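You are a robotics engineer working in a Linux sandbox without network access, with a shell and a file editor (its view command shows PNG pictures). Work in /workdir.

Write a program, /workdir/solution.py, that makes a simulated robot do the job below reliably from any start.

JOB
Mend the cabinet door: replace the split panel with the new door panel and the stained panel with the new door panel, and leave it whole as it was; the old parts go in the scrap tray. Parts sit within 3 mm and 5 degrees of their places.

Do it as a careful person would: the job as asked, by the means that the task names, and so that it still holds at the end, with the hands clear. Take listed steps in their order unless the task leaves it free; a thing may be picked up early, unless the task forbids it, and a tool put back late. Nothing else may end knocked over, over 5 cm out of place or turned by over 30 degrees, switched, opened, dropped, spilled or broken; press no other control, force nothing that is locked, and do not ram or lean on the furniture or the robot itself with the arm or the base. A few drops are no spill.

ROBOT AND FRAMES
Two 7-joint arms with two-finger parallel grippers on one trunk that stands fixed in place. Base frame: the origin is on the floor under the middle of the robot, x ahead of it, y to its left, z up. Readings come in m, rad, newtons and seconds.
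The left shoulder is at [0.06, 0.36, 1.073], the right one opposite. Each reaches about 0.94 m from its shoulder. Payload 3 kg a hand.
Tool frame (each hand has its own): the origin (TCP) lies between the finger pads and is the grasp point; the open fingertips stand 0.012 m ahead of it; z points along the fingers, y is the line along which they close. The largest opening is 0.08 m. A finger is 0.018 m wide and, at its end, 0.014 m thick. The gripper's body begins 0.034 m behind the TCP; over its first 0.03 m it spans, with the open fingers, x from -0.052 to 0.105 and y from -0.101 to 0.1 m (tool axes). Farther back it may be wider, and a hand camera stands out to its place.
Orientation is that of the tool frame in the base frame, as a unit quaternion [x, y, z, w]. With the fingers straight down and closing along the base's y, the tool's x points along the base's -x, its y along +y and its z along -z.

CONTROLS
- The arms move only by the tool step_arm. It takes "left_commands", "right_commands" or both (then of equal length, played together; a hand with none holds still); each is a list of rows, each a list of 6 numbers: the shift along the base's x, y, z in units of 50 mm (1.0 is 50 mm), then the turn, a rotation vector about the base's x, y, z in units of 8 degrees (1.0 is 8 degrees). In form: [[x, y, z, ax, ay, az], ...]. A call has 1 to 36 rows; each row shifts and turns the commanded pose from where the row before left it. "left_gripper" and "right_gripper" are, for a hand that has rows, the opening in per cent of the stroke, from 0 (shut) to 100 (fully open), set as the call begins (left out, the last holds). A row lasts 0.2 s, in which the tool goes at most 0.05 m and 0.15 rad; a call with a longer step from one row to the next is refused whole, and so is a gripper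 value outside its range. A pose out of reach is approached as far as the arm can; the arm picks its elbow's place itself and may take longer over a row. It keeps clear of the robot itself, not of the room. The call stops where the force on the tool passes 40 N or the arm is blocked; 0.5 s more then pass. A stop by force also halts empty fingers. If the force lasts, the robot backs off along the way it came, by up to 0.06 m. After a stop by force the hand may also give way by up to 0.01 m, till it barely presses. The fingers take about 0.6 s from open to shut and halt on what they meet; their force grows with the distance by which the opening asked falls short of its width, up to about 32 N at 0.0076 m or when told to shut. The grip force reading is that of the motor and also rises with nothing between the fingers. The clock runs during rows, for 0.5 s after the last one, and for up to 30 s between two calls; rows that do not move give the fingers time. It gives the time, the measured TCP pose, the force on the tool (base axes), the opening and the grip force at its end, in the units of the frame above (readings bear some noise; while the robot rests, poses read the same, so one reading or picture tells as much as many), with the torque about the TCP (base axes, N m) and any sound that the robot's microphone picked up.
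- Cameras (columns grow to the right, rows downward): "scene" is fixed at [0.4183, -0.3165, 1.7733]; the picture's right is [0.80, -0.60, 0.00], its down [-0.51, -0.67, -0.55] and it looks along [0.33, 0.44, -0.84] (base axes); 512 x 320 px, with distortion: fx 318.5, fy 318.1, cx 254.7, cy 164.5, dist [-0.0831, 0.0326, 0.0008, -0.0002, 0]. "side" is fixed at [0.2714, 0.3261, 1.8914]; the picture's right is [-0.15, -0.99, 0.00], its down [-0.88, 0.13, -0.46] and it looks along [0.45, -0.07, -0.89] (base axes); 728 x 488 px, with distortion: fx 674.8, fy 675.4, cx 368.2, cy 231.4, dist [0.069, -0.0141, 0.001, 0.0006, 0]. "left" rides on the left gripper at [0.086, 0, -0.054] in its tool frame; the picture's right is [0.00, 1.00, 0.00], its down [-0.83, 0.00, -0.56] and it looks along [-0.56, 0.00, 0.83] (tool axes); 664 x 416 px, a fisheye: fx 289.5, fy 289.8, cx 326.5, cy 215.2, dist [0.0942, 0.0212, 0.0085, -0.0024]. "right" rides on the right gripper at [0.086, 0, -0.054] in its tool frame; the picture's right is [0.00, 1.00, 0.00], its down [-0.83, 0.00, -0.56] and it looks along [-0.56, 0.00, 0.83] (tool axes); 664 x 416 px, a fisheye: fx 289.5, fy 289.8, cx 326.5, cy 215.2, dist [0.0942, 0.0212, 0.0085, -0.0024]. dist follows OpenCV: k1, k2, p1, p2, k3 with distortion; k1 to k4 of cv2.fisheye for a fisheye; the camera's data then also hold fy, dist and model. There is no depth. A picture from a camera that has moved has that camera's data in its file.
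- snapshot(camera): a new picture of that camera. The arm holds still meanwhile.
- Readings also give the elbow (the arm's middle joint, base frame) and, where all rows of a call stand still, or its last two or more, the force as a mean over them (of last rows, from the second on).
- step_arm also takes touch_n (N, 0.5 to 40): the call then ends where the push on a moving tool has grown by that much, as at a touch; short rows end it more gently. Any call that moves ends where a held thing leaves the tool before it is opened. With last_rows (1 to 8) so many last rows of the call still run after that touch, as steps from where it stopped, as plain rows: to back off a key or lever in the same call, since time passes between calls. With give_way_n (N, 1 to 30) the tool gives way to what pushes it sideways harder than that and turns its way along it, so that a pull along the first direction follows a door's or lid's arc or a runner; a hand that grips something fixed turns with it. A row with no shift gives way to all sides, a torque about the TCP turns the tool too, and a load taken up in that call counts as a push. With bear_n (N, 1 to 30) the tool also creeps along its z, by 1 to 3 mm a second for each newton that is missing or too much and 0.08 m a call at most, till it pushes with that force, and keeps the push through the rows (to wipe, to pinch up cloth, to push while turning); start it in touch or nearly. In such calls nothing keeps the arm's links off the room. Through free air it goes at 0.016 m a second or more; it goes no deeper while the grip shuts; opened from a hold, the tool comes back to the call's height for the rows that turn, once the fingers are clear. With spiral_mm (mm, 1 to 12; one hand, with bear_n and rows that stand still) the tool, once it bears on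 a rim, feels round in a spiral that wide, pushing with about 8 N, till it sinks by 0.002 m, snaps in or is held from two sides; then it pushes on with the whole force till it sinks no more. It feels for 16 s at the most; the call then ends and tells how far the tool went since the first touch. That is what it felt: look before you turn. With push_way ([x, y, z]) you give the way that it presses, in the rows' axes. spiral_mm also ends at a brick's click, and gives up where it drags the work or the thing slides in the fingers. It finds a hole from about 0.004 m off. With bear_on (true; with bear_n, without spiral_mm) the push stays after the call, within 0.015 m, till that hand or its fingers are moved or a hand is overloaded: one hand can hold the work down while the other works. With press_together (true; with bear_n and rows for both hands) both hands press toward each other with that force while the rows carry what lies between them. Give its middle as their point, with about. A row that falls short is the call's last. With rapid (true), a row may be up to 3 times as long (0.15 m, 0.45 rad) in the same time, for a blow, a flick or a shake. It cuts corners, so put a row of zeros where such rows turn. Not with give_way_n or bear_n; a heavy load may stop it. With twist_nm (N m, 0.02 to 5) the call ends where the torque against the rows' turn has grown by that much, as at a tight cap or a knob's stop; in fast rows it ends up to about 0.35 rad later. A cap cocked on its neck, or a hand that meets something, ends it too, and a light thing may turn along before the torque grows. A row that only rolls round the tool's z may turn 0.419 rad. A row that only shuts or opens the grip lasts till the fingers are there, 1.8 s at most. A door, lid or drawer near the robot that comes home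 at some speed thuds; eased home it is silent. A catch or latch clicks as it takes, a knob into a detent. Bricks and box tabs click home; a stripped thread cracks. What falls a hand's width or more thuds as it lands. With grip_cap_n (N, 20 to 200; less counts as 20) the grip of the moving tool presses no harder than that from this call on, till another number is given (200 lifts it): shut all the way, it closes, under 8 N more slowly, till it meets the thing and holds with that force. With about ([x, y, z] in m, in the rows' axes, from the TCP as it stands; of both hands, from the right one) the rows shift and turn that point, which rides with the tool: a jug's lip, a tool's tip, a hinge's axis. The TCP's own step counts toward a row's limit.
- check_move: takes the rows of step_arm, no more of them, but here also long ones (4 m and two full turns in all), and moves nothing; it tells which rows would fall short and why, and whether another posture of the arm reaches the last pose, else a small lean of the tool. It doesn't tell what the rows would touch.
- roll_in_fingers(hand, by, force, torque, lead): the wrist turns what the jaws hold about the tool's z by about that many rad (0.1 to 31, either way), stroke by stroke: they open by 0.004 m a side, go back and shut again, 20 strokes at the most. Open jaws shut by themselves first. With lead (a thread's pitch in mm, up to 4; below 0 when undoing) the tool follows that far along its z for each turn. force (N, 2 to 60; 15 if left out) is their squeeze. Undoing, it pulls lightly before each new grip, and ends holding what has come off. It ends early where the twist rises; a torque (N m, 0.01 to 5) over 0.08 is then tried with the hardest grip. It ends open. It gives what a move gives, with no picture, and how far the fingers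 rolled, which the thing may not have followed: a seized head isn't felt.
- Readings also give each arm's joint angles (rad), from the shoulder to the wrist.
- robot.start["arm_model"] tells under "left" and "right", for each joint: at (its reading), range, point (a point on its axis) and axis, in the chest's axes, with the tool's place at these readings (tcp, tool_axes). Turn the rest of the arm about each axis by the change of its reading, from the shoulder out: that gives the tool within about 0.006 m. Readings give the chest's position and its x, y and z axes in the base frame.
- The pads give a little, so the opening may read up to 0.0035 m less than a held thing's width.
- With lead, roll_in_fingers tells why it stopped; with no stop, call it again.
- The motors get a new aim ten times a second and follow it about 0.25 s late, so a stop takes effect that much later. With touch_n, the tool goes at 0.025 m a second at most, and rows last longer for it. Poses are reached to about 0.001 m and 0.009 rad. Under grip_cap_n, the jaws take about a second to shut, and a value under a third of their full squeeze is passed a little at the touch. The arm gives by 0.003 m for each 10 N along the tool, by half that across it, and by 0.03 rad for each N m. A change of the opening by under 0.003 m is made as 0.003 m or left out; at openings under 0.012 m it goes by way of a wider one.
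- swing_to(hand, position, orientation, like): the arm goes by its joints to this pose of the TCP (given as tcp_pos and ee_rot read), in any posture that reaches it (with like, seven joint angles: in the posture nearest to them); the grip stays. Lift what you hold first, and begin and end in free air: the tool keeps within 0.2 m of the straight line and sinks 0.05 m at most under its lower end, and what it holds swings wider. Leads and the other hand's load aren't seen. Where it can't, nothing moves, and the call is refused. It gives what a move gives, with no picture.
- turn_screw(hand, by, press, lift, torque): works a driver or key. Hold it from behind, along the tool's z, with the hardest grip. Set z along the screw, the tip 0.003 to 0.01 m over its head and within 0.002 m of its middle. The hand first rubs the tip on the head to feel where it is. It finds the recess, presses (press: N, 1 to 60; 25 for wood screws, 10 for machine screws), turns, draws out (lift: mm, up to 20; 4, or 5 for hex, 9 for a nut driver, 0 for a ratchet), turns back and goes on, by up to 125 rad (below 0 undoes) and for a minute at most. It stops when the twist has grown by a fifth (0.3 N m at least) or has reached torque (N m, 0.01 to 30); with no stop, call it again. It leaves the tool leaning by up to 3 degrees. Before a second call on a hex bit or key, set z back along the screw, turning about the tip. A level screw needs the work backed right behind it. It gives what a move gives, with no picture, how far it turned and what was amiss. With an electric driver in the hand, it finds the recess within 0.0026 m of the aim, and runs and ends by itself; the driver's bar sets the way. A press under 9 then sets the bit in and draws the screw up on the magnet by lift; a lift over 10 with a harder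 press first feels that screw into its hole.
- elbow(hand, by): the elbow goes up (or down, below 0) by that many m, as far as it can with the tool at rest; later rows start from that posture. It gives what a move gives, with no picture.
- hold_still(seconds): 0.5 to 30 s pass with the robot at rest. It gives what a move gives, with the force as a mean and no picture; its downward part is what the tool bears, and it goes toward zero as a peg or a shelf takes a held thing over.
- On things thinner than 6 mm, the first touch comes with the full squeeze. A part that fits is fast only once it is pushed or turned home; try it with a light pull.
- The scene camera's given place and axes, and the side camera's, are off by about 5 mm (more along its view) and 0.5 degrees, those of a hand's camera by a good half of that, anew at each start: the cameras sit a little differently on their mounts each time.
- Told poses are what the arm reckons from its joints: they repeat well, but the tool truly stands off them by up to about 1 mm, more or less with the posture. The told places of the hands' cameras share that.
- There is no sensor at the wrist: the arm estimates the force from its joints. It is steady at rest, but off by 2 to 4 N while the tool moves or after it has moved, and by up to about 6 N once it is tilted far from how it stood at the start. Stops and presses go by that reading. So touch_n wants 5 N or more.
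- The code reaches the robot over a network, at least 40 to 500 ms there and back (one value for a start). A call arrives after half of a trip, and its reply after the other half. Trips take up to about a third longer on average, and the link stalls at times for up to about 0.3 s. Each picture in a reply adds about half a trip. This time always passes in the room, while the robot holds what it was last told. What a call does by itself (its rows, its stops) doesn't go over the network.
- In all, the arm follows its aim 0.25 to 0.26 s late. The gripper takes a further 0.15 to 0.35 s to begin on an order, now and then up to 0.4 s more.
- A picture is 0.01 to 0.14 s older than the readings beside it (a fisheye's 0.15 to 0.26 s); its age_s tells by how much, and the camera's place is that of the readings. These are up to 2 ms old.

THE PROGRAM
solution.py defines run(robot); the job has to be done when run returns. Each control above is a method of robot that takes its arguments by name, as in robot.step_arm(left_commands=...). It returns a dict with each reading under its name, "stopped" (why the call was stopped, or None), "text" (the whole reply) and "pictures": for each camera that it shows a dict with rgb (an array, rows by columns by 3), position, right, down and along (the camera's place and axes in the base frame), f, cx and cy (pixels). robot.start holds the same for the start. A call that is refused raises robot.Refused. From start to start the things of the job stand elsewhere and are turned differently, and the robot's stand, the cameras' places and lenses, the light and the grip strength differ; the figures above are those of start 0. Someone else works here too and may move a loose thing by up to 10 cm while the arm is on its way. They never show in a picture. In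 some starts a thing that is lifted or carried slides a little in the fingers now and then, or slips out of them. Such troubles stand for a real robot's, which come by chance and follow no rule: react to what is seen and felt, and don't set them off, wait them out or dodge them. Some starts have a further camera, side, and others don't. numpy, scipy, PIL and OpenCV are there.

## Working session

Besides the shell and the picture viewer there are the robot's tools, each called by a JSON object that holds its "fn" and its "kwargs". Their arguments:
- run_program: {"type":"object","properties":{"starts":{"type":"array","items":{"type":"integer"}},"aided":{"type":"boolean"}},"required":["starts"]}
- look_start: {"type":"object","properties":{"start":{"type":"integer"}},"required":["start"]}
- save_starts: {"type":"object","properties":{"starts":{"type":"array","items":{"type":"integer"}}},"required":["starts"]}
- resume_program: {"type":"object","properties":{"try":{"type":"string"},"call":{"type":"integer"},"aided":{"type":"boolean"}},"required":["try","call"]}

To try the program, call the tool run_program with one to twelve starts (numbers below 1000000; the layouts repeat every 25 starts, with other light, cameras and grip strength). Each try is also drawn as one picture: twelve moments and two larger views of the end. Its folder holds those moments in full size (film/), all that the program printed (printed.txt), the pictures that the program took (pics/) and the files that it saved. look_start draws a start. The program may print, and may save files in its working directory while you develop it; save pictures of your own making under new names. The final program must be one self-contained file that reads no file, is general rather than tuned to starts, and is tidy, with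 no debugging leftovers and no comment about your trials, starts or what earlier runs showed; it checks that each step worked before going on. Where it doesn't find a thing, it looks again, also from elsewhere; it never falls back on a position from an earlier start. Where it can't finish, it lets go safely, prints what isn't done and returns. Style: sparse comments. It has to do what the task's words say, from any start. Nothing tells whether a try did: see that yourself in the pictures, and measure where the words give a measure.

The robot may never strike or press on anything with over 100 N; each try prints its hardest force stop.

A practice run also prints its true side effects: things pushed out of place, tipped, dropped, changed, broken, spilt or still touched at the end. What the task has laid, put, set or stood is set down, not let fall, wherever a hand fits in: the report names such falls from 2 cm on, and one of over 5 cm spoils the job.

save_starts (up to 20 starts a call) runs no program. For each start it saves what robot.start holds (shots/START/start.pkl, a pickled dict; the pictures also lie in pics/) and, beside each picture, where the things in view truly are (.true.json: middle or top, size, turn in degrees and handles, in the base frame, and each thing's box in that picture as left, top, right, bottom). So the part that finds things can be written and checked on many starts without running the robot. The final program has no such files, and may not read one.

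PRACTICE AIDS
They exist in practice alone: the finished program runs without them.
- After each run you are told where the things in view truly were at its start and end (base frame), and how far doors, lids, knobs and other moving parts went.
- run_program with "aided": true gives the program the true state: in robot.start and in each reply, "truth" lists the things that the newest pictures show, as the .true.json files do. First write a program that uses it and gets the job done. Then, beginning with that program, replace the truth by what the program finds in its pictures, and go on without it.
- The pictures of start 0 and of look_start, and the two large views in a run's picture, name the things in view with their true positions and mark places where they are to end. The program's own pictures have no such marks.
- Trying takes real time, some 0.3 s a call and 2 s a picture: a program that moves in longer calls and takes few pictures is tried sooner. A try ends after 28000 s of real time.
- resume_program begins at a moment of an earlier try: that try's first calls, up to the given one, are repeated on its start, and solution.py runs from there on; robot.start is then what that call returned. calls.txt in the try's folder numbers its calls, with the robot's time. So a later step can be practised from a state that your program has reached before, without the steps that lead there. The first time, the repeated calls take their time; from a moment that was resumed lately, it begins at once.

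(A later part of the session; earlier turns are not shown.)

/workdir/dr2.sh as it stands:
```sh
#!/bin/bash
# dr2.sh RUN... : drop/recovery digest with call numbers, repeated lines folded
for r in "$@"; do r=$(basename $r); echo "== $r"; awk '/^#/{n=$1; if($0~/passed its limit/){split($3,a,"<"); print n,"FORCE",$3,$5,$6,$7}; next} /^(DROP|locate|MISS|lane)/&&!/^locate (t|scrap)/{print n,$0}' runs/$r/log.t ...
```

{"fn": "run_program", "kwargs": {"starts": [117,118,119,120,121,122,123,124,125,126,127,128]}}

```text
start 117: the program ran to its end; ended at 1000 s after 368 calls; force stops 2, the hardest at 40 N; side effects: none; picture: runs/070_start117/film.png
truly, at the start (base frame, m): door rail middle [0.71, 0.29, 0.911], turned -90.0 degrees; door panel middle [0.681, 0.605, 0.802], turned -127.0 degrees; door panel middle [0.729, 0.569, 0.802], turned -127.0 degrees; door panel middle [0.71, 0.189, 0.841], turned -90.0 degrees; walnut peg middle [0.7, 0.449, 0.911], turned -90.0 degrees; walnut peg middle [0.7, 0.131, 0.911], turned -90.0 degrees; split panel middle [0.71, 0.391, 0.841], turned -90.0 degrees; stained panel middle [0.71, 0.29, 0.841], turned -90.0 degrees; scrap tray inside top [0.697, -0.032, 0.746], turned -89.0 degrees; scrap tray middle [0.697, -0.032, 0.757], turned -89.0 degrees; panelled door frame middle [0.71, 0.29, 0.842], turned -90.0 degrees
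truly, at the end (base frame, m): 
Stopped because a lying panel did not come up. Not done: scrap the stained panel.

start 118: the program ran to its end; ended at 527 s after 222 calls; force stops 0; side effects: none; picture: runs/070_start118/film.png
truly, at the start (base frame, m): door rail middle [0.71, 0.29, 0.911], turned -90.0 degrees; door panel middle [0.768, 0.563, 0.802], turned -84.0 degrees; door panel middle [0.827, 0.569, 0.802], turned -84.0 degrees; door panel middle [0.71, 0.189, 0.841], turned -90.0 degrees; walnut peg middle [0.7, 0.449, 0.911], turned -90.0 degrees; walnut peg middle [0.7, 0.131, 0.911], turned -90.0 degrees; split panel middle [0.71, 0.391, 0.841], turned -90.0 degrees; stained panel middle [0.71, 0.29, 0.841], turned -90.0 degrees; scrap tray inside top [0.742, -0.087, 0.746], turned -115.0 degrees; scrap tray middle [0.742, -0.087, 0.757], turned -115.0 degrees; panelled door frame middle [0.71, 0.29, 0.842], turned -90.0 degrees
truly, at the end (base frame, m): door rail middle [0.71, 0.289, 0.911], turned -90.0 degrees; door panel middle [0.71, 0.39, 0.841], turned -90.0 degrees; door panel middle [0.71, 0.289, 0.841], turned -90.0 degrees; door panel middle [0.71, 0.188, 0.841], turned -90.0 degrees; walnut peg middle [0.7, 0.448, 0.911], turned -90.0 degrees; walnut peg middle [0.7, 0.13, 0.911], turned -90.0 degrees; split panel middle [0.783, -0.053, 0.752], turned 63.0 degrees; stained panel middle [0.756, -0.125, 0.754], turned -116.0 degrees; scrap tray inside top [0.742, -0.087, 0.746], turned -115.0 degrees; panelled door frame middle [0.71, 0.289, 0.842], turned -90.0 degrees; panel stand middle [0.798, 0.566, 0.764], turned -84.0 degrees

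start 119: the program ran to its end; ended at 509 s after 218 calls; force stops 0; side effects: none; picture: runs/070_start119/film.png
truly, at the start (base frame, m): door rail middle [0.71, 0.34, 0.911], turned -90.0 degrees; door panel middle [0.678, 0.665, 0.802], turned -109.0 degrees; door panel middle [0.735, 0.646, 0.802], turned -109.0 degrees; door panel middle [0.71, 0.239, 0.841], turned -90.0 degrees; walnut peg middle [0.7, 0.499, 0.911], turned -90.0 degrees; walnut peg middle [0.7, 0.181, 0.911], turned -90.0 degrees; split panel middle [0.71, 0.441, 0.841], turned -90.0 degrees; stained panel middle [0.71, 0.34, 0.841], turned -90.0 degrees; scrap tray inside top [0.676, -0.033, 0.746], turned -99.0 degrees; scrap tray middle [0.676, -0.033, 0.757], turned -99.0 degrees
truly, at the end (base frame, m): door rail middle [0.709, 0.339, 0.911], turned -90.0 degrees; door panel middle [0.709, 0.44, 0.841], turned -90.0 degrees; door panel middle [0.709, 0.338, 0.841], turned -90.0 degrees; door panel middle [0.71, 0.238, 0.841], turned -90.0 degrees; walnut peg middle [0.7, 0.498, 0.911], turned -90.0 degrees; walnut peg middle [0.7, 0.18, 0.911], turned -90.0 degrees; split panel middle [0.7, 0.011, 0.752], turned 77.0 degrees; stained panel middle [0.7, -0.068, 0.754], turned -99.0 degrees; scrap tray inside top [0.676, -0.033, 0.746], turned -99.0 degrees; panelled door frame middle [0.71, 0.339, 0.842], turned -90.0 degrees; panel stand middle [0.707, 0.656, 0.764], turned -109.0 degrees

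start 120: the program ran to its end; ended at 522 s after 221 calls; force stops 0; side effects: none; picture: runs/070_start120/film.png
truly, at the start (base frame, m): door rail middle [0.71, 0.29, 0.911], turned -90.0 degrees; door panel middle [0.747, 0.565, 0.802], turned -62.0 degrees; door panel middle [0.8, 0.594, 0.802], turned -62.0 degrees; door panel middle [0.71, 0.189, 0.841], turned -90.0 degrees; walnut peg middle [0.7, 0.449, 0.911], turned -90.0 degrees; walnut peg middle [0.7, 0.131, 0.911], turned -90.0 degrees; split panel middle [0.71, 0.391, 0.841], turned -90.0 degrees; stained panel middle [0.71, 0.29, 0.841], turned -90.0 degrees; scrap tray inside top [0.686, -0.044, 0.746], turned -78.0 degrees; scrap tray middle [0.686, -0.044, 0.757], turned -78.0 degrees
truly, at the end (base frame, m): door rail middle [0.71, 0.29, 0.911], turned -90.0 degrees; door panel middle [0.71, 0.392, 0.841], turned -90.0 degrees; door panel middle [0.71, 0.291, 0.841], turned -90.0 degrees; door panel middle [0.71, 0.189, 0.841], turned -90.0 degrees; walnut peg middle [0.7, 0.449, 0.911], turned -90.0 degrees; walnut peg middle [0.7, 0.131, 0.911], turned -90.0 degrees; split panel middle [0.698, 0.006, 0.752], turned 99.0 degrees; stained panel middle [0.721, -0.069, 0.754], turned -78.0 degrees; scrap tray inside top [0.686, -0.044, 0.746], turned -78.0 degrees; panelled door frame middle [0.71, 0.29, 0.842], turned -90.0 degrees; panel stand middle [0.774, 0.58, 0.764], turned -62.0 degrees; scrap tray middle [0.686, -0.044, 0.757], turned -78.0 degrees

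start 121: the program ran to its end; ended at 482 s after 220 calls; force stops 0; side effects: none; picture: runs/070_start121/film.png
truly, at the start (base frame, m): door rail middle [0.71, 0.29, 0.911], turned -90.0 degrees; door panel middle [0.61, 0.596, 0.802], turned -88.0 degrees; door panel middle [0.67, 0.598, 0.802], turned -88.0 degrees; door panel middle [0.71, 0.189, 0.841], turned -90.0 degrees; walnut peg middle [0.7, 0.449, 0.911], turned -90.0 degrees; walnut peg middle [0.7, 0.131, 0.911], turned -90.0 degrees; split panel middle [0.71, 0.391, 0.841], turned -90.0 degrees; stained panel middle [0.71, 0.29, 0.841], turned -90.0 degrees; scrap tray inside top [0.69, -0.057, 0.746], turned -93.0 degrees; scrap tray middle [0.69, -0.057, 0.757], turned -93.0 degrees; panelled door frame middle [0.71, 0.29, 0.842], turned -90.0 degrees
truly, at the end (base frame, m): door rail middle [0.71, 0.289, 0.911], turned -90.0 degrees; door panel middle [0.71, 0.39, 0.841], turned -90.0 degrees; door panel middle [0.71, 0.29, 0.841], turned -90.0 degrees; door panel middle [0.71, 0.189, 0.841], turned -90.0 degrees; walnut peg middle [0.7, 0.449, 0.911], turned -90.0 degrees; walnut peg middle [0.7, 0.13, 0.911], turned -89.0 degrees; split panel middle [0.714, -0.057, 0.752], turned 82.0 degrees; stained panel middle [0.722, -0.001, 0.758], turned -95.0 degrees; scrap tray inside top [0.69, -0.056, 0.746], turned -93.0 degrees; panelled door frame middle [0.71, 0.29, 0.842], turned -90.0 degrees; panel stand middle [0.64, 0.597, 0.764], turned -88.0 degrees; scrap tray middle [0.69, -0.056, 0.757], turned -93.0 degrees

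start 122: the program ran to its end; ended at 673 s after 268 calls; force stops 1, the hardest at 40 N; side effects: none; picture: runs/070_start122/film.png
truly, at the start (base frame, m): door rail middle [0.71, 0.29, 0.911], turned -90.0 degrees; door panel middle [0.794, 0.544, 0.802], turned -111.0 degrees; door panel middle [0.85, 0.523, 0.802], turned -111.0 degrees; door panel middle [0.71, 0.189, 0.841], turned -90.0 degrees; walnut peg middle [0.7, 0.449, 0.911], turned -90.0 degrees; walnut peg middle [0.7, 0.131, 0.911], turned -90.0 degrees; split panel middle [0.71, 0.391, 0.841], turned -90.0 degrees; stained panel middle [0.71, 0.29, 0.841], turned -90.0 degrees; scrap tray inside top [0.799, -0.072, 0.746], turned -92.0 degrees; panelled door frame middle [0.71, 0.29, 0.842], turned -90.0 degrees; scrap tray middle [0.799, -0.072, 0.757], turned -92.0 degrees
truly, at the end (base frame, m): door rail middle [0.71, 0.29, 0.911], turned 90.0 degrees; door panel middle [0.71, 0.391, 0.841], turned -90.0 degrees; door panel middle [0.71, 0.29, 0.841], turned -90.0 degrees; door panel middle [0.71, 0.189, 0.841], turned -90.0 degrees; walnut peg middle [0.7, 0.449, 0.911], turned -90.0 degrees; walnut peg middle [0.7, 0.131, 0.911], turned -90.0 degrees; split panel middle [0.823, -0.026, 0.752], turned 83.0 degrees; stained panel middle [0.829, -0.048, 0.764], turned -92.0 degrees; scrap tray inside top [0.799, -0.072, 0.746], turned -92.0 degrees; panelled door frame middle [0.71, 0.29, 0.842], turned -90.0 degrees; panel stand middle [0.821, 0.534, 0.764], turned -111.0 degrees

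start 123: the program ran to its end; ended at 491 s after 220 calls; force stops 0; side effects: none; picture: runs/070_start123/film.png
truly, at the start (base frame, m): door rail middle [0.71, 0.24, 0.911], turned -90.0 degrees; door panel middle [0.722, 0.499, 0.802], turned -79.0 degrees; door panel middle [0.781, 0.51, 0.802], turned -79.0 degrees; door panel middle [0.71, 0.139, 0.841], turned -90.0 degrees; walnut peg middle [0.7, 0.399, 0.911], turned -90.0 degrees; walnut peg middle [0.7, 0.081, 0.911], turned -90.0 degrees; split panel middle [0.71, 0.341, 0.841], turned -90.0 degrees; stained panel middle [0.71, 0.24, 0.841], turned -90.0 degrees; scrap tray inside top [0.684, -0.081, 0.746], turned -96.0 degrees; panelled door frame middle [0.71, 0.24, 0.842], turned -90.0 degrees; scrap tray middle [0.684, -0.081, 0.757], turned -96.0 degrees
truly, at the end (base frame, m): door rail middle [0.709, 0.24, 0.911], turned -90.0 degrees; door panel middle [0.709, 0.341, 0.841], turned -90.0 degrees; door panel middle [0.71, 0.24, 0.841], turned -90.0 degrees; door panel middle [0.71, 0.139, 0.841], turned -90.0 degrees; walnut peg middle [0.7, 0.399, 0.911], turned -90.0 degrees; walnut peg middle [0.7, 0.081, 0.911], turned -89.0 degrees; split panel middle [0.705, -0.083, 0.752], turned 81.0 degrees; stained panel middle [0.706, -0.142, 0.758], turned -97.0 degrees; scrap tray inside top [0.684, -0.081, 0.746], turned -96.0 degrees; panelled door frame middle [0.71, 0.24, 0.842], turned -90.0 degrees; panel stand middle [0.75, 0.504, 0.764], turned -80.0 degrees; scrap tray middle [0.684, -0.081, 0.757], turned -96.0 degrees

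start 124: the program ran to its end; ended at 559 s after 223 calls; force stops 0; side effects: none; picture: runs/070_start124/film.png
truly, at the start (base frame, m): door rail middle [0.71, 0.24, 0.911], turned -90.0 degrees; door panel middle [0.791, 0.522, 0.802], turned -111.0 degrees; door panel middle [0.848, 0.501, 0.802], turned -111.0 degrees; door panel middle [0.71, 0.139, 0.841], turned -90.0 degrees; walnut peg middle [0.7, 0.399, 0.911], turned -90.0 degrees; walnut peg middle [0.7, 0.081, 0.911], turned -90.0 degrees; split panel middle [0.71, 0.341, 0.841], turned -90.0 degrees; stained panel middle [0.71, 0.24, 0.841], turned -90.0 degrees; scrap tray inside top [0.681, -0.128, 0.746], turned -90.0 degrees; scrap tray middle [0.681, -0.128, 0.757], turned -90.0 degrees
truly, at the end (base frame, m): door rail middle [0.709, 0.24, 0.911], turned -90.0 degrees; door panel middle [0.709, 0.341, 0.841], turned -90.0 degrees; door panel middle [0.709, 0.24, 0.841], turned -90.0 degrees; door panel middle [0.71, 0.139, 0.841], turned -90.0 degrees; walnut peg middle [0.7, 0.399, 0.911], turned -90.0 degrees; walnut peg middle [0.7, 0.081, 0.911], turned -90.0 degrees; split panel middle [0.699, -0.08, 0.752], turned 88.0 degrees; stained panel middle [0.709, -0.157, 0.754], turned -92.0 degrees; scrap tray inside top [0.681, -0.128, 0.746], turned -90.0 degrees; panelled door frame middle [0.71, 0.24, 0.842], turned -90.0 degrees; panel stand middle [0.818, 0.512, 0.764], turned -111.0 degrees

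start 125: the program ran to its end; ended at 496 s after 226 calls; force stops 0; side effects: none; picture: runs/070_start125/film.png
truly, at the start (base frame, m): door rail middle [0.71, 0.29, 0.911], turned -90.0 degrees; door panel middle [0.708, 0.621, 0.802], turned -108.0 degrees; door panel middle [0.765, 0.603, 0.802], turned -108.0 degrees; door panel middle [0.71, 0.189, 0.841], turned -90.0 degrees; walnut peg middle [0.7, 0.449, 0.911], turned -90.0 degrees; walnut peg middle [0.7, 0.131, 0.911], turned -90.0 degrees; split panel middle [0.71, 0.391, 0.841], turned -90.0 degrees; stained panel middle [0.71, 0.29, 0.841], turned -90.0 degrees; scrap tray inside top [0.727, -0.075, 0.746], turned -102.0 degrees
truly, at the end (base frame, m): door rail middle [0.587, 0.291, 0.761], turned -90.0 degrees; door panel middle [0.709, 0.623, 0.802], turned -108.0 degrees; door panel middle [0.765, 0.602, 0.802], turned -108.0 degrees; door panel middle [0.71, 0.189, 0.841], turned -90.0 degrees; walnut peg middle [0.613, 0.512, 0.747], turned -90.0 degrees; walnut peg middle [0.613, 0.069, 0.747], turned -91.0 degrees; split panel middle [0.755, -0.034, 0.752], turned 75.0 degrees; stained panel middle [0.71, 0.291, 0.841], turned -90.0 degrees; scrap tray inside top [0.727, -0.075, 0.746], turned -102.0 degrees; panel stand middle [0.737, 0.612, 0.764], turned -108.0 degrees; panelled door frame middle [0.71, 0.291, 0.842], turned -90.0 degrees
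Stopped because the part had shifted in the fingers. Not done: scrap the stained panel, fit the second new panel, put the rail back, put the first peg back, put the second peg back, check the door, fit the first new panel.

start 126: the program ran to its end; ended at 516 s after 222 calls; force stops 0; side effects: none; picture: runs/070_start126/film.png
truly, at the start (base frame, m): door rail middle [0.71, 0.29, 0.911], turned -90.0 degrees; door panel middle [0.723, 0.619, 0.802], turned -105.0 degrees; door panel middle [0.781, 0.603, 0.802], turned -105.0 degrees; door panel middle [0.71, 0.189, 0.841], turned -90.0 degrees; walnut peg middle [0.7, 0.449, 0.911], turned -90.0 degrees; walnut peg middle [0.7, 0.131, 0.911], turned -90.0 degrees; split panel middle [0.71, 0.391, 0.841], turned -90.0 degrees; stained panel middle [0.71, 0.29, 0.841], turned -90.0 degrees; scrap tray inside top [0.72, -0.099, 0.746], turned -108.0 degrees; panelled door frame middle [0.71, 0.29, 0.842], turned -90.0 degrees; scrap tray middle [0.72, -0.099, 0.757], turned -108.0 degrees
truly, at the end (base frame, m): door rail middle [0.71, 0.29, 0.911], turned -90.0 degrees; door panel middle [0.71, 0.391, 0.841], turned -90.0 degrees; door panel middle [0.71, 0.29, 0.841], turned -90.0 degrees; door panel middle [0.71, 0.189, 0.841], turned -90.0 degrees; walnut peg middle [0.7, 0.449, 0.911], turned -90.0 degrees; walnut peg middle [0.7, 0.131, 0.911], turned -90.0 degrees; split panel middle [0.761, -0.062, 0.752], turned 73.0 degrees; stained panel middle [0.73, -0.136, 0.754], turned -105.0 degrees; scrap tray inside top [0.72, -0.099, 0.746], turned -108.0 degrees; panelled door frame middle [0.71, 0.29, 0.842], turned -90.0 degrees; panel stand middle [0.752,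 0.611, 0.764], turned -105.0 degrees

start 127: the program ran to its end; ended at 521 s after 223 calls; force stops 0; side effects: none; picture: runs/070_start127/film.png
truly, at the start (base frame, m): door rail middle [0.71, 0.29, 0.911], turned -90.0 degrees; door panel middle [0.688, 0.573, 0.802], turned -105.0 degrees; door panel middle [0.746, 0.557, 0.802], turned -105.0 degrees; door panel middle [0.71, 0.189, 0.841], turned -90.0 degrees; walnut peg middle [0.7, 0.449, 0.911], turned -90.0 degrees; walnut peg middle [0.7, 0.131, 0.911], turned -90.0 degrees; split panel middle [0.71, 0.391, 0.841], turned -90.0 degrees; stained panel middle [0.71, 0.29, 0.841], turned -90.0 degrees; scrap tray inside top [0.702, -0.037, 0.746], turned -107.0 degrees; scrap tray middle [0.702, -0.037, 0.757], turned -107.0 degrees
truly, at the end (base frame, m): door rail middle [0.709, 0.289, 0.911], turned -90.0 degrees; door panel middle [0.71, 0.39, 0.841], turned -90.0 degrees; door panel middle [0.71, 0.289, 0.841], turned -90.0 degrees; door panel middle [0.71, 0.188, 0.841], turned -90.0 degrees; walnut peg middle [0.7, 0.448, 0.911], turned -90.0 degrees; walnut peg middle [0.7, 0.13, 0.911], turned -90.0 degrees; split panel middle [0.722, -0.042, 0.752], turned 71.0 degrees; stained panel middle [0.714, -0.098, 0.758], turned -106.0 degrees; scrap tray inside top [0.702, -0.037, 0.746], turned -107.0 degrees; panelled door frame middle [0.71, 0.289, 0.842], turned -90.0 degrees; panel stand middle [0.717, 0.565, 0.764], turned -105.0 degrees; scrap tray middle [0.702, -0.037, 0.757], turned -107.0 degrees

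start 128: the program ran to its end; ended at 496 s after 219 calls; force stops 0; side effects: none; picture: runs/070_start128/film.png
truly, at the start (base frame, m): door rail middle [0.71, 0.29, 0.911], turned -90.0 degrees; door panel middle [0.685, 0.587, 0.802], turned -69.0 degrees; door panel middle [0.741, 0.609, 0.802], turned -69.0 degrees; door panel middle [0.71, 0.189, 0.841], turned -90.0 degrees; walnut peg middle [0.7, 0.449, 0.911], turned -90.0 degrees; walnut peg middle [0.7, 0.131, 0.911], turned -90.0 degrees; split panel middle [0.71, 0.391, 0.841], turned -90.0 degrees; stained panel middle [0.71, 0.29, 0.841], turned -90.0 degrees; scrap tray inside top [0.712, -0.067, 0.746], turned -117.0 degrees; scrap tray middle [0.712, -0.067, 0.757], turned -117.0 degrees; panelled door frame middle [0.71, 0.29, 0.842], turned -90.0 degrees
truly, at the end (base frame, m): door rail middle [0.71, 0.289, 0.911], turned -90.0 degrees; door panel middle [0.71, 0.391, 0.841], turned -90.0 degrees; door panel middle [0.71, 0.291, 0.841], turned -90.0 degrees; door panel middle [0.71, 0.189, 0.841], turned -90.0 degrees; walnut peg middle [0.7, 0.449, 0.911], turned -90.0 degrees; walnut peg middle [0.7, 0.131, 0.911], turned -90.0 degrees; split panel middle [0.753, -0.035, 0.752], turned 62.0 degrees; stained panel middle [0.725, -0.105, 0.754], turned -118.0 degrees; scrap tray inside top [0.712, -0.067, 0.746], turned -117.0 degrees; panelled door frame middle [0.71, 0.29, 0.842], turned -90.0 degrees; panel stand middle [0.714, 0.598, 0.764], turned -69.0 degrees
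```

```bash
cd /workdir; N=40 ./dr2.sh runs/070_start117 runs/070_start122 runs/070_start125; cat lg.sh
```

```text
== 070_start117
#72 lane 0.026
#118 MISS scrap a part slipped out of the fingers
#125 locate pale 3 0.88 [ 642 274 770 104 2 -145.8]
#125 MISS waits a fallen panel has to wait till the rail is off the bench
#221 locate pale 3 0.79 [ 638 271 753 139 1 -111.3]
#221 locate drag left 6 6 [ -0 0 -10 -0 -0 -180 ] [ 638 271 738 -0 -0 -178.3] [ 588 271 738 -0 -0 -1
#238 locate pale 3 0.85 [ 605 271 748 -133 0 120.1]
#240 locate scoop left [606 265 753 0 179 5.2]
#249 MISS scrap a lying panel did not come up
#256 locate pale 3 0.86 [ 609 285 749 -133 -0 119.4]
#258 locate scoop left [610 279 753 0 179 5.2]
#267 MISS scrap a lying panel did not come up
#274 locate pale 3 0.87 [ 607 305 748 -132 2 118.4]
#276 locate scoop left [608 299 753 4 179 5.2]
#287 MISS scrap a lying panel did not come up
#294 locate pale 3 0.83 [608 338 748 -0 83 1.8]
#296 locate scoop left [609 345 753 -2 179 -5.2]
#304 MISS scrap a lying panel did not come up
#311 locate pale 3 0.84 [607 318 748 -4 84 3.5]
#313 locate scoop left [607 324 753 -8 179 -5.2]
#322 MISS scrap a lying panel did not come up
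#330 locate pale 3 0.86 [610 302 748 -0 83 1.5]
#332 locate scoop left [611 308 753 -1 179 -5.2]
#343 MISS scrap a lying panel did not come up
#350 locate pale 3 0.88 [595 262 744 -2 90 3.8]
#352 locate scoop left [595 269 753 -6 179 -5.2]
#356 FORCE scoop<retrieve<pick [0.5973, 0.2695, 0.7612]
#359 MISS scrap a lying panel did not come up
#360 locate scoop left [ 596 255 753 6 -179 -5.2]
#364 FORCE scoop<retrieve<pick [0.5989, 0.2543, 0.7624]
#367 MISS scrap a lying panel did not come up
#367 MISS waits a lying panel did not come up
== 070_start122
#53 MISS lift_rail a part slipped out of the fingers
#58 locate red 3 0.94 [673 287 801 0 -0 3.1]
#73 lane 0.012
   (+1 alike)
#151 locate drag left 7 7 [ -8 0 -13 0 20 0.] [ 674 288 739 -0 -0 -176.8] [ 614 288 739 -0 -0 -176.8
#157 FORCE drag<retrieve<pick [0.6357, 0.2874, 0.8295]
#160 locate groove 20.5
#162 locate groove 46.4
#162 locate drag left 5 5 [ -0 0 -10 -0 -0 -160 ] [620 285 739 0 0 179.1] [580 285 739 0 0 179.1]
#172 locate groove 26.0
#174 locate groove 57.1
#185 MISS fit_rail a part slipped out of the fingers
#190 locate red 3 0.94 [579 283 750 11 -94 10.8]
#192 locate groove 18.0
#194 locate groove 49.8
== 070_start125
#71 lane 0.012
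#103 MISS fit_panel the part had shifted in the fingers
   (+7 alike)
#224 MISS waits the part had shifted in the fingers
#!/bin/bash
# lg.sh RUN [from [to]] : log without plain travels
awk -v a=${2:-0} -v b=${3:-99999} '/^#/{n=substr($1,2)+0} n>=a&&n<=b' runs/$1/log.txt | sed 's/ hardest press of base, trunk or arm so far: [0-9]* N//; s/stopped in row [0-9]* ([a-z]* hand): the force on the tool changed.*/TOUCH/; s/; the commanded.*//; s/:[0-9]*//g; s/<persist//' | awk '!/^#/ || !/travel<go|travel<inspect/ || /stopped|leant|heard/' | sed 's/  */ /g' | cut -c1-170
```

View /workdir/runs/070_start125/film.png

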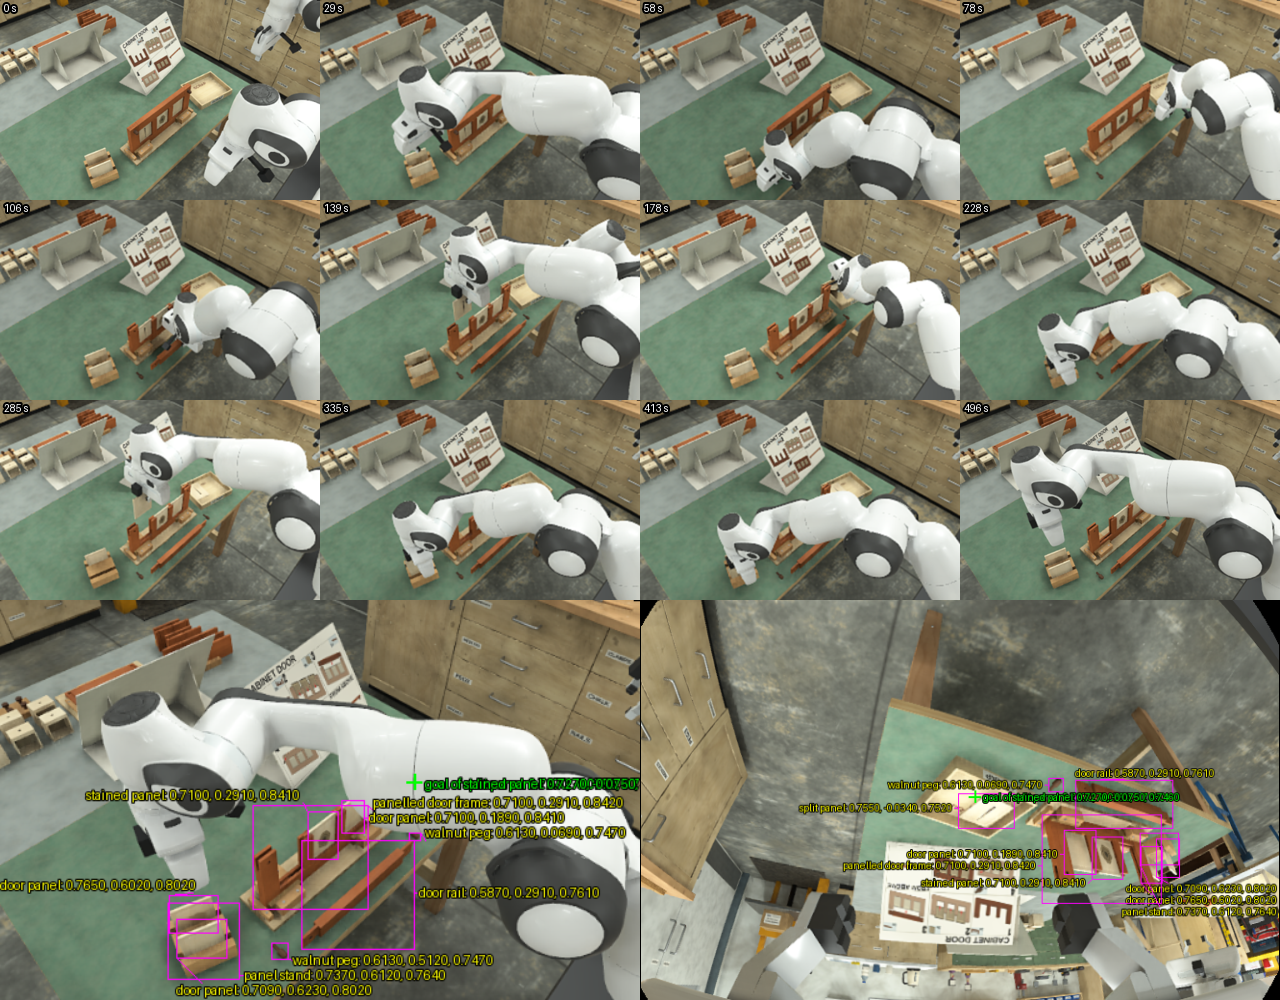

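```bash
cd /workdir && ./lg.sh 070_start125 84 106 | cut -c1-140; grep -E '^(gauge|grip|calib|marks)' runs/070_start125/log.txt | cut -c1-220
```

```text
#84 185s travel<scrap l [0.7208, -0.009, 0.8821] F [-0.5, 0.5, -0.2] g 0.0801
match tray 0.97 [-2. -1. -6.]
match tan 0.81 0.4 0.0
grip [ -0. -20. 27.5 0. 0. 180. ] 0.012 0.034
#89 198s travel<grasp<pick l [0.7033, 0.6029, 0.8693] F [0.8, -0.2, 0.0] g 0.0345
#90 201s grasp<pick<pick l [0.7032, 0.6034, 0.8285] F [0.1, 0.5, -0.5] g 0.0345
#91 203s grip<grasp<pick l [0.7031, 0.6035, 0.8282] F [0.0, 0.7, -0.3] g 0.012
#92 206s shove<pick<pick l [0.7039, 0.6033, 0.8932] F [-1.2, 0.5, -2.2] g 0.012
gauge 0.88 [-0.3 -3.6 3.6 1. -0.1 -0.3]
#100 226s set_down<line_up<fit_panel l [0.7038, 0.6061, 0.8351] F [-1.1, -0.5, -1.3] g 0.012
#101 228s set_down<line_up<fit_panel l [0.7042, 0.6059, 0.8283] F [-2.7, -1.8, 4.7] g 0.012
#102 230s grip<let_go<set_down l [0.7042, 0.606, 0.8283] F [-1.0, 0.6, -0.8] g 0.0339
#103 232s travel<let_go<set_down l [0.7047, 0.6077, 0.8856] F [-0.6, -0.1, -1.5] g 0.0339
match set 0.84 [ 0.3 2.8 -0. 0. 0. 0.2]
MISS fit_panel the part had shifted in the fingers
match pale 0.86 0.3 0.1
grip [ -0. -20. 27.5 0. 0. 180. ] 0.012 0.034
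calib 0.95
marks [0.08  0.391 0.   ] door [710.6 289.9 841.3   0.    0.   -0.2] mounts [ 0.5  1.4 -0.9 -0.3  0.1  0.2] [-0.6 -4.2  1.2 -0.4  0.5 -0.2]
grip [-12.5   0.    3.    0.    0.   90. ] 0.0145 0.036
gauge 0.79 [-0.4  0.3  0.1  0.  -1.1  0. ]
grip [-12.5   0.    3.    0.    0.   90. ] 0.0145 0.036
gauge 0.81 [-0.5  0.2 -0.6  0.  -0.6 -0. ]
grip [ 0.   0.  -4.5  0.   0.   0. ] 0.021 0.043
gauge 0.81 [ 0.3 -0.2  0.4  0.   0.2 -0.1]
grip [ -0.  -20.   27.5   0.    0.  180. ] 0.012 0.034
gauge 0.85 [-0.3 -3.3  1.8  0.8 -0.4 -0.3]
grip [ -0.  -20.   27.5   0.    0.  180. ] 0.012 0.034
gauge 0.88 [-0.3 -3.6  3.6  1.  -0.1 -0.3]
grip [ -0.  -20.   27.5   0.    0.  180. ] 0.012 0.034
gauge 0.9 [-0.1 -3.   2.9  0.9 -0.1 -0.3]
grip [ -0.  -20.   27.5   0.    0.  180. ] 0.012 0.034
gauge 0.88 [-0.3 -3.8  3.6  0.7 -0.2 -0.3]
grip [ -0.  -20.   27.5   0.    0.  180. ] 0.012 0.034
gauge 0.84 [-0.2 -3.2  2.6  0.9 -0.1 -0.4]
grip [ -0.  -20.   27.5   0.    0.  180. ] 0.012 0.034
gauge 0.83 [-0.2 -4.1  3.6  0.6 -0.2 -0.3]
grip [ -0.  -20.   27.5   0.    0.  180. ] 0.012 0.034
gauge 0.9 [-0.2 -3.9  2.8  1.1 -0.  -0.3]
grip [ -0.  -20.   27.5   0.    0.  180. ] 0.012 0.034
gauge 0.89 [-0.2 -3.9  3.8  1.  -0.1 -0.3]
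grip [ -0.  -20.   27.5   0.    0.  180. ] 0.012 0.034
gauge 0.89 [-0.2 -3.9  3.2  1.4 -0.1 -0.4]
```

```bash
cd /workdir && cat src/a_geom.py | sed -n 1,244p
```

```text
"""Mend the panelled cabinet door.

The left arm draws the pegs, lifts the top rail off, swaps the damaged panels and closes
the door again. The right hand serves as a second camera. Every part is located by fitting
its outline to the hand cameras' pictures.
"""
from contextlib import suppress
from heapq import heappop, heappush
from itertools import product, takewhile

import cv2
import numpy as np
from scipy.ndimage import minimum_filter
from scipy.spatial import ConvexHull
from scipy.spatial.transform import Rotation


class Trouble(Exception):
    """A step that cannot be carried out."""


class Miss(Trouble):
    """A step that went wrong and may be tried again."""


# ---------------------------------------------------------------- geometry

def shift(x=0.0, y=0.0, z=0.0):
    T = np.eye(4)
    T[:3, 3] = x, y, z
    return T


def turn(axis, degrees):
    T = np.eye(4)
    T[:3, :3] = Rotation.from_euler(axis, degrees, degrees=True).as_matrix()
    return T


def nudge(six):
    T = shift(*six[:3])
    T[:3, :3] = Rotation.from_rotvec(six[3:]).as_matrix()
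    return T


def six_of(T):
    return np.r_[T[:3, 3], Rotation.from_matrix(T[:3, :3]).as_rotvec()]


def carry(T, points):
    return np.asarray(points, float) @ T[:3, :3].T + T[:3, 3]


def unit(v):
    return v / (np.linalg.norm(v, axis=-1, keepdims=True) + 1e-12)


def level(T):
    """The nearest pose whose z points straight up."""
    return shift(*T[:3, 3]) @ turn("z", np.degrees(np.arctan2(T[1, 0] - T[0, 1], T[0, 0] + T[1, 1])))


def raised(T, by):
    return shift(z=by) @ T


def blend(A, B, share):
    T = A @ nudge(np.r_[0, 0, 0, share * six_of(inv(A) @ B)[3:]])
    T[:3, 3] += share * (B[:3, 3] - A[:3, 3])
    return T


def apart(A, B):
    """Distance in m and angle in degrees between two poses."""
    d = six_of(inv(A) @ B)
    return np.linalg.norm(d[:3]), np.degrees(np.linalg.norm(d[3:]))


def wiggle(start, goal, first, second):
    """Poses from start to goal, three times round an ellipse with the two given half axes."""
    turns = np.linspace(0, 6 * np.pi, 23)[1:-1]
    return [shift(*np.cos(a) * np.array(first) + np.sin(a) * np.array(second)) @ blend(start, goal, a / (6 * np.pi))
            for a in turns] + [goal]


def lattice(*axes):
    return np.array(list(product(*[np.atleast_1d(a) for a in axes])), float)


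inv = np.linalg.inv


class Solid:
    """A convex body of one colour."""

    def __init__(self, corners, colour, spacing=0.004):
        self.corners, self.colour = np.asarray(corners, float), colour
        hull = ConvexHull(self.corners)
        self.planes = np.unique(hull.equations.round(7), axis=0)
        self.middle = self.corners.mean(0)
        self.radius = np.linalg.norm(self.corners - self.middle, axis=1).max()
        rows = []
        for i, others in enumerate(hull.neighbors):
            for j in others[others > i]:
                m, n = hull.equations[[i, j], :3]
                if m @ n < 0.9999:
                    a, b = self.corners[np.intersect1d(hull.simplices[i], hull.simplices[j])]
                    count = int(np.ceil(np.linalg.norm(b - a) / spacing))
                    rows += [[a + (b - a) * (k + 0.5) / count, unit(b - a), m, n] for k in range(count)]
        self.edges = np.array(rows)

    def outside(self, points):
        return (points @ self.planes[:, :3].T + self.planes[:, 3]).max(-1)

    def hit(self, origin, rays):
        slope = rays @ self.planes[:, :3].T
        t = -(self.planes[:, :3] @ origin + self.planes[:, 3]) / np.where(slope == 0, 1e-12, slope)
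        enter = np.where(slope < 0, t, 0).max(1)
        return np.where((0 < enter) & (enter < np.where(slope >= 0, t, np.inf).min(1)), enter, np.inf)


def box(x, y, z, colour, spacing=0.004):
    spans = [(-s, s) if np.isscalar(s) else s for s in (x, y, z)]
    return Solid(lattice(*spans), colour, spacing)


def lathe(profile, colour):
    angles = np.arange(12) * np.pi / 6 + np.pi / 12
    return Solid([(x, r * np.cos(a), r * np.sin(a)) for x, r in profile for a in angles], colour, 0.002)


class Thing:
    """Solids at a pose, which follows the base that they rest on."""

    def __init__(self, solids, local, base=None):
        self.solids, self.local, self.base = solids, local, base

    @property
    def pose(self):
        return self.local if self.base is None else self.base.pose @ self.local

    @pose.setter
    def pose(self, pose):
        self.local = pose if self.base is None else inv(self.base.pose) @ pose

    def rest_on(self, base):
        self.base, self.pose = base, self.pose

    def points(self):
        return carry(self.pose, np.concatenate([s.corners for s in self.solids]))


def room(movers, things):
    """The narrowest gap between two groups of things, up to 5 cm."""
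    least = 0.05
    for a, b in product(movers, things):
        into_b = inv(b.pose) @ a.pose
        for s, t in product(a.solids, b.solids):
            if t.outside(carry(into_b, s.middle)) - s.radius < least and s.outside(carry(inv(into_b), t.middle)) - t.radius < least:
                least = min(least, t.outside(carry(into_b, s.edges[:, 0])).min(),
                            s.outside(carry(inv(into_b), t.edges[:, 0])).min())
    return least


def gaps(things, points):
    """How far each point lies outside some things."""
    return np.min([s.outside(carry(inv(t.pose), points)) for t in things for s in t.solids], 0)


def room_among(things, points):
    return gaps(things, points).min(initial=0.05)


# The parts' own axes: x through the door (away from the robot), y along it, z up.
SIDES = (1, -1)
PITCH = 0.1013
TABLE_Z = -0.102
RAIL_SEAT = shift(z=0.069)
PANEL_SEATS = [shift(0, k * PITCH, -0.0005) for k in (1, 0, -1)]
PEG_SEATS = [shift(-0.0105, s * 0.159, 0.069) for s in SIDES]
PANEL_HALF = np.array([0.006, 0.043, 0.0545])
RAIL_HALF = np.array([0.0105, 0.18, 0.0205])
PEG_REST = 0.0074

CHEEKS = [(0.0035, 0.0105), (-0.0105, -0.0035)]
FRAME = ([box(c, (s * 0.138, s * 0.18), (-0.09, 0.0893), "red") for c in CHEEKS for s in SIDES]
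         + [box(c, (s * 0.0367, s * 0.0647), (-0.048, 0.0473), "red") for c in CHEEKS for s in SIDES]
         + [box(c, 0.138, (-0.09, -0.048), "red") for c in CHEEKS]
         + [box(0.0035, (s * 0.145, s * 0.18), (-0.09, 0.048), "red") for s in SIDES]
         + [box(0.0033, (s * 0.0437, s * 0.0577), (-0.054, 0.0533), "red") for s in SIDES]
         + [box(0.0035, 0.145, (-0.09, -0.055), "red")])
JIG = ([box(0.052, 0.2, (TABLE_Z, -0.09), "jig", 0.01)]
       + [box(0.048, (s * 0.095, s * 0.2), (-0.09, -0.06), "jig", 0.01) for s in SIDES])
RAIL = ([box(0.0105, 0.138, 0.0205, "red")]
        + [box(0.0033, (s * 0.145, s * 0.18), 0.0205, "red", 0.003) for s in SIDES]
        + [box(0.0033, 0.145, (-0.014, 0.0205), "red")])
PANEL = [box(0.003, 0.043, 0.0545, "pale", 0.003),
         Solid(np.r_[lattice((-0.003, 0.003), (-0.031, 0.031), (-0.0425, 0.0425)),
                     lattice((-0.006, 0.006), (-0.025, 0.025), (-0.0365, 0.0365))], "pale")]
PEG = [lathe([(-0.0195, 0.0044), (-0.0155, 0.0077), (-0.0007, 0.0077), (0, 0.007)], "brown"),
       lathe([(0, 0.004), (0.0185, 0.004), (0.0205, 0.003)], "brown")]
STAND = [box(x, 0.055, (0, 0.048), "tan") for x in ((-0.055, -0.037), 0.023, (0.037, 0.055))]
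STAND_SEATS = [shift(x, 0, 0.0625) for x in (-0.03, 0.03)]
TRAY = ([box((s * 0.082, s * 0.09), 0.108, (0, 0.035), "tray") for s in SIDES]
        + [box(0.09, (s * 0.1, s * 0.108), (0, 0.035), "tray") for s in SIDES]
        + [box(0.09, 0.108, (0, 0.006), "tray")])
TRAY_FLOOR = 0.006
BENCH_EDGE = -0.16
BENCH = [box((BENCH_EDGE, 0.4), 0.8, (-0.05, 0), "bench", 0.02)]

PAD_X, PAD_Z = (-0.0095, 0.0085), (-0.0045, 0.0104)
FINGERS = [[box(PAD_X, (0, s * 0.0092), PAD_Z, "black", 0.002),
            box(PAD_X, (s * 0.0092, s * 0.0145), PAD_Z, "metal"),
            Solid(np.r_[lattice(PAD_X, (s * 0.0092, s * 0.0145), PAD_Z[0]),
                        lattice((-0.0125, 0.0125), (s * 0.018, s * 0.03), -0.034)], "metal")] for s in SIDES]
PALM = [box(0.026, 0.102, (-0.105, -0.034), "metal", 0.008),
        box((-0.052, -0.026), 0.02, (-0.085, -0.044), "metal", 0.008),
        box((0.074, 0.107), 0.014, (-0.085, -0.045), "metal", 0.008),
        box((0.026, 0.074), 0.008, (-0.1, -0.066), "metal", 0.008),
        box(0.048, 0.048, (-0.26, -0.1), "metal", 0.01)]
# The wrist's axes: x towards the shoulder, z away from the hand.
WRIST = [Solid([(x, y, z) for x, z in ((-0.045, -0.049), (0.11, -0.049), (0.2, 0), (0.2, 0.09), (-0.045, 0.06))
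                for y in (-0.06, 0.13)], "metal", 0.02)]
DOWN = turn("y", 180)
CAMERA = shift(0.0862, 0, -0.0541) @ turn("y", -34.25) @ turn("z", 90)


def hand_things(tool, gap):
    return [Thing(f, tool @ shift(y=s * gap / 2)) for f, s in zip(FINGERS, SIDES)] + [Thing(PALM, tool)]


def cast(origin, rays, things):
    """Range and colour of the first solid that each ray meets."""
    ranges, colours = np.full(len(rays), np.inf), np.full(len(rays), "", "U8")
    for thing in things:
        back = inv(thing.pose)
        start, local = carry(back, origin), rays @ back[:3, :3].T
        for solid in thing.solids:
            towards = solid.middle - start
            near = np.flatnonzero(towards @ towards - (local @ towards) ** 2 < solid.radius ** 2)
            t = solid.hit(start, local[near])
            first = t < ranges[near]
            ranges[near[first]], colours[near[first]] = t[first], solid.colour
    return ranges, colours
```

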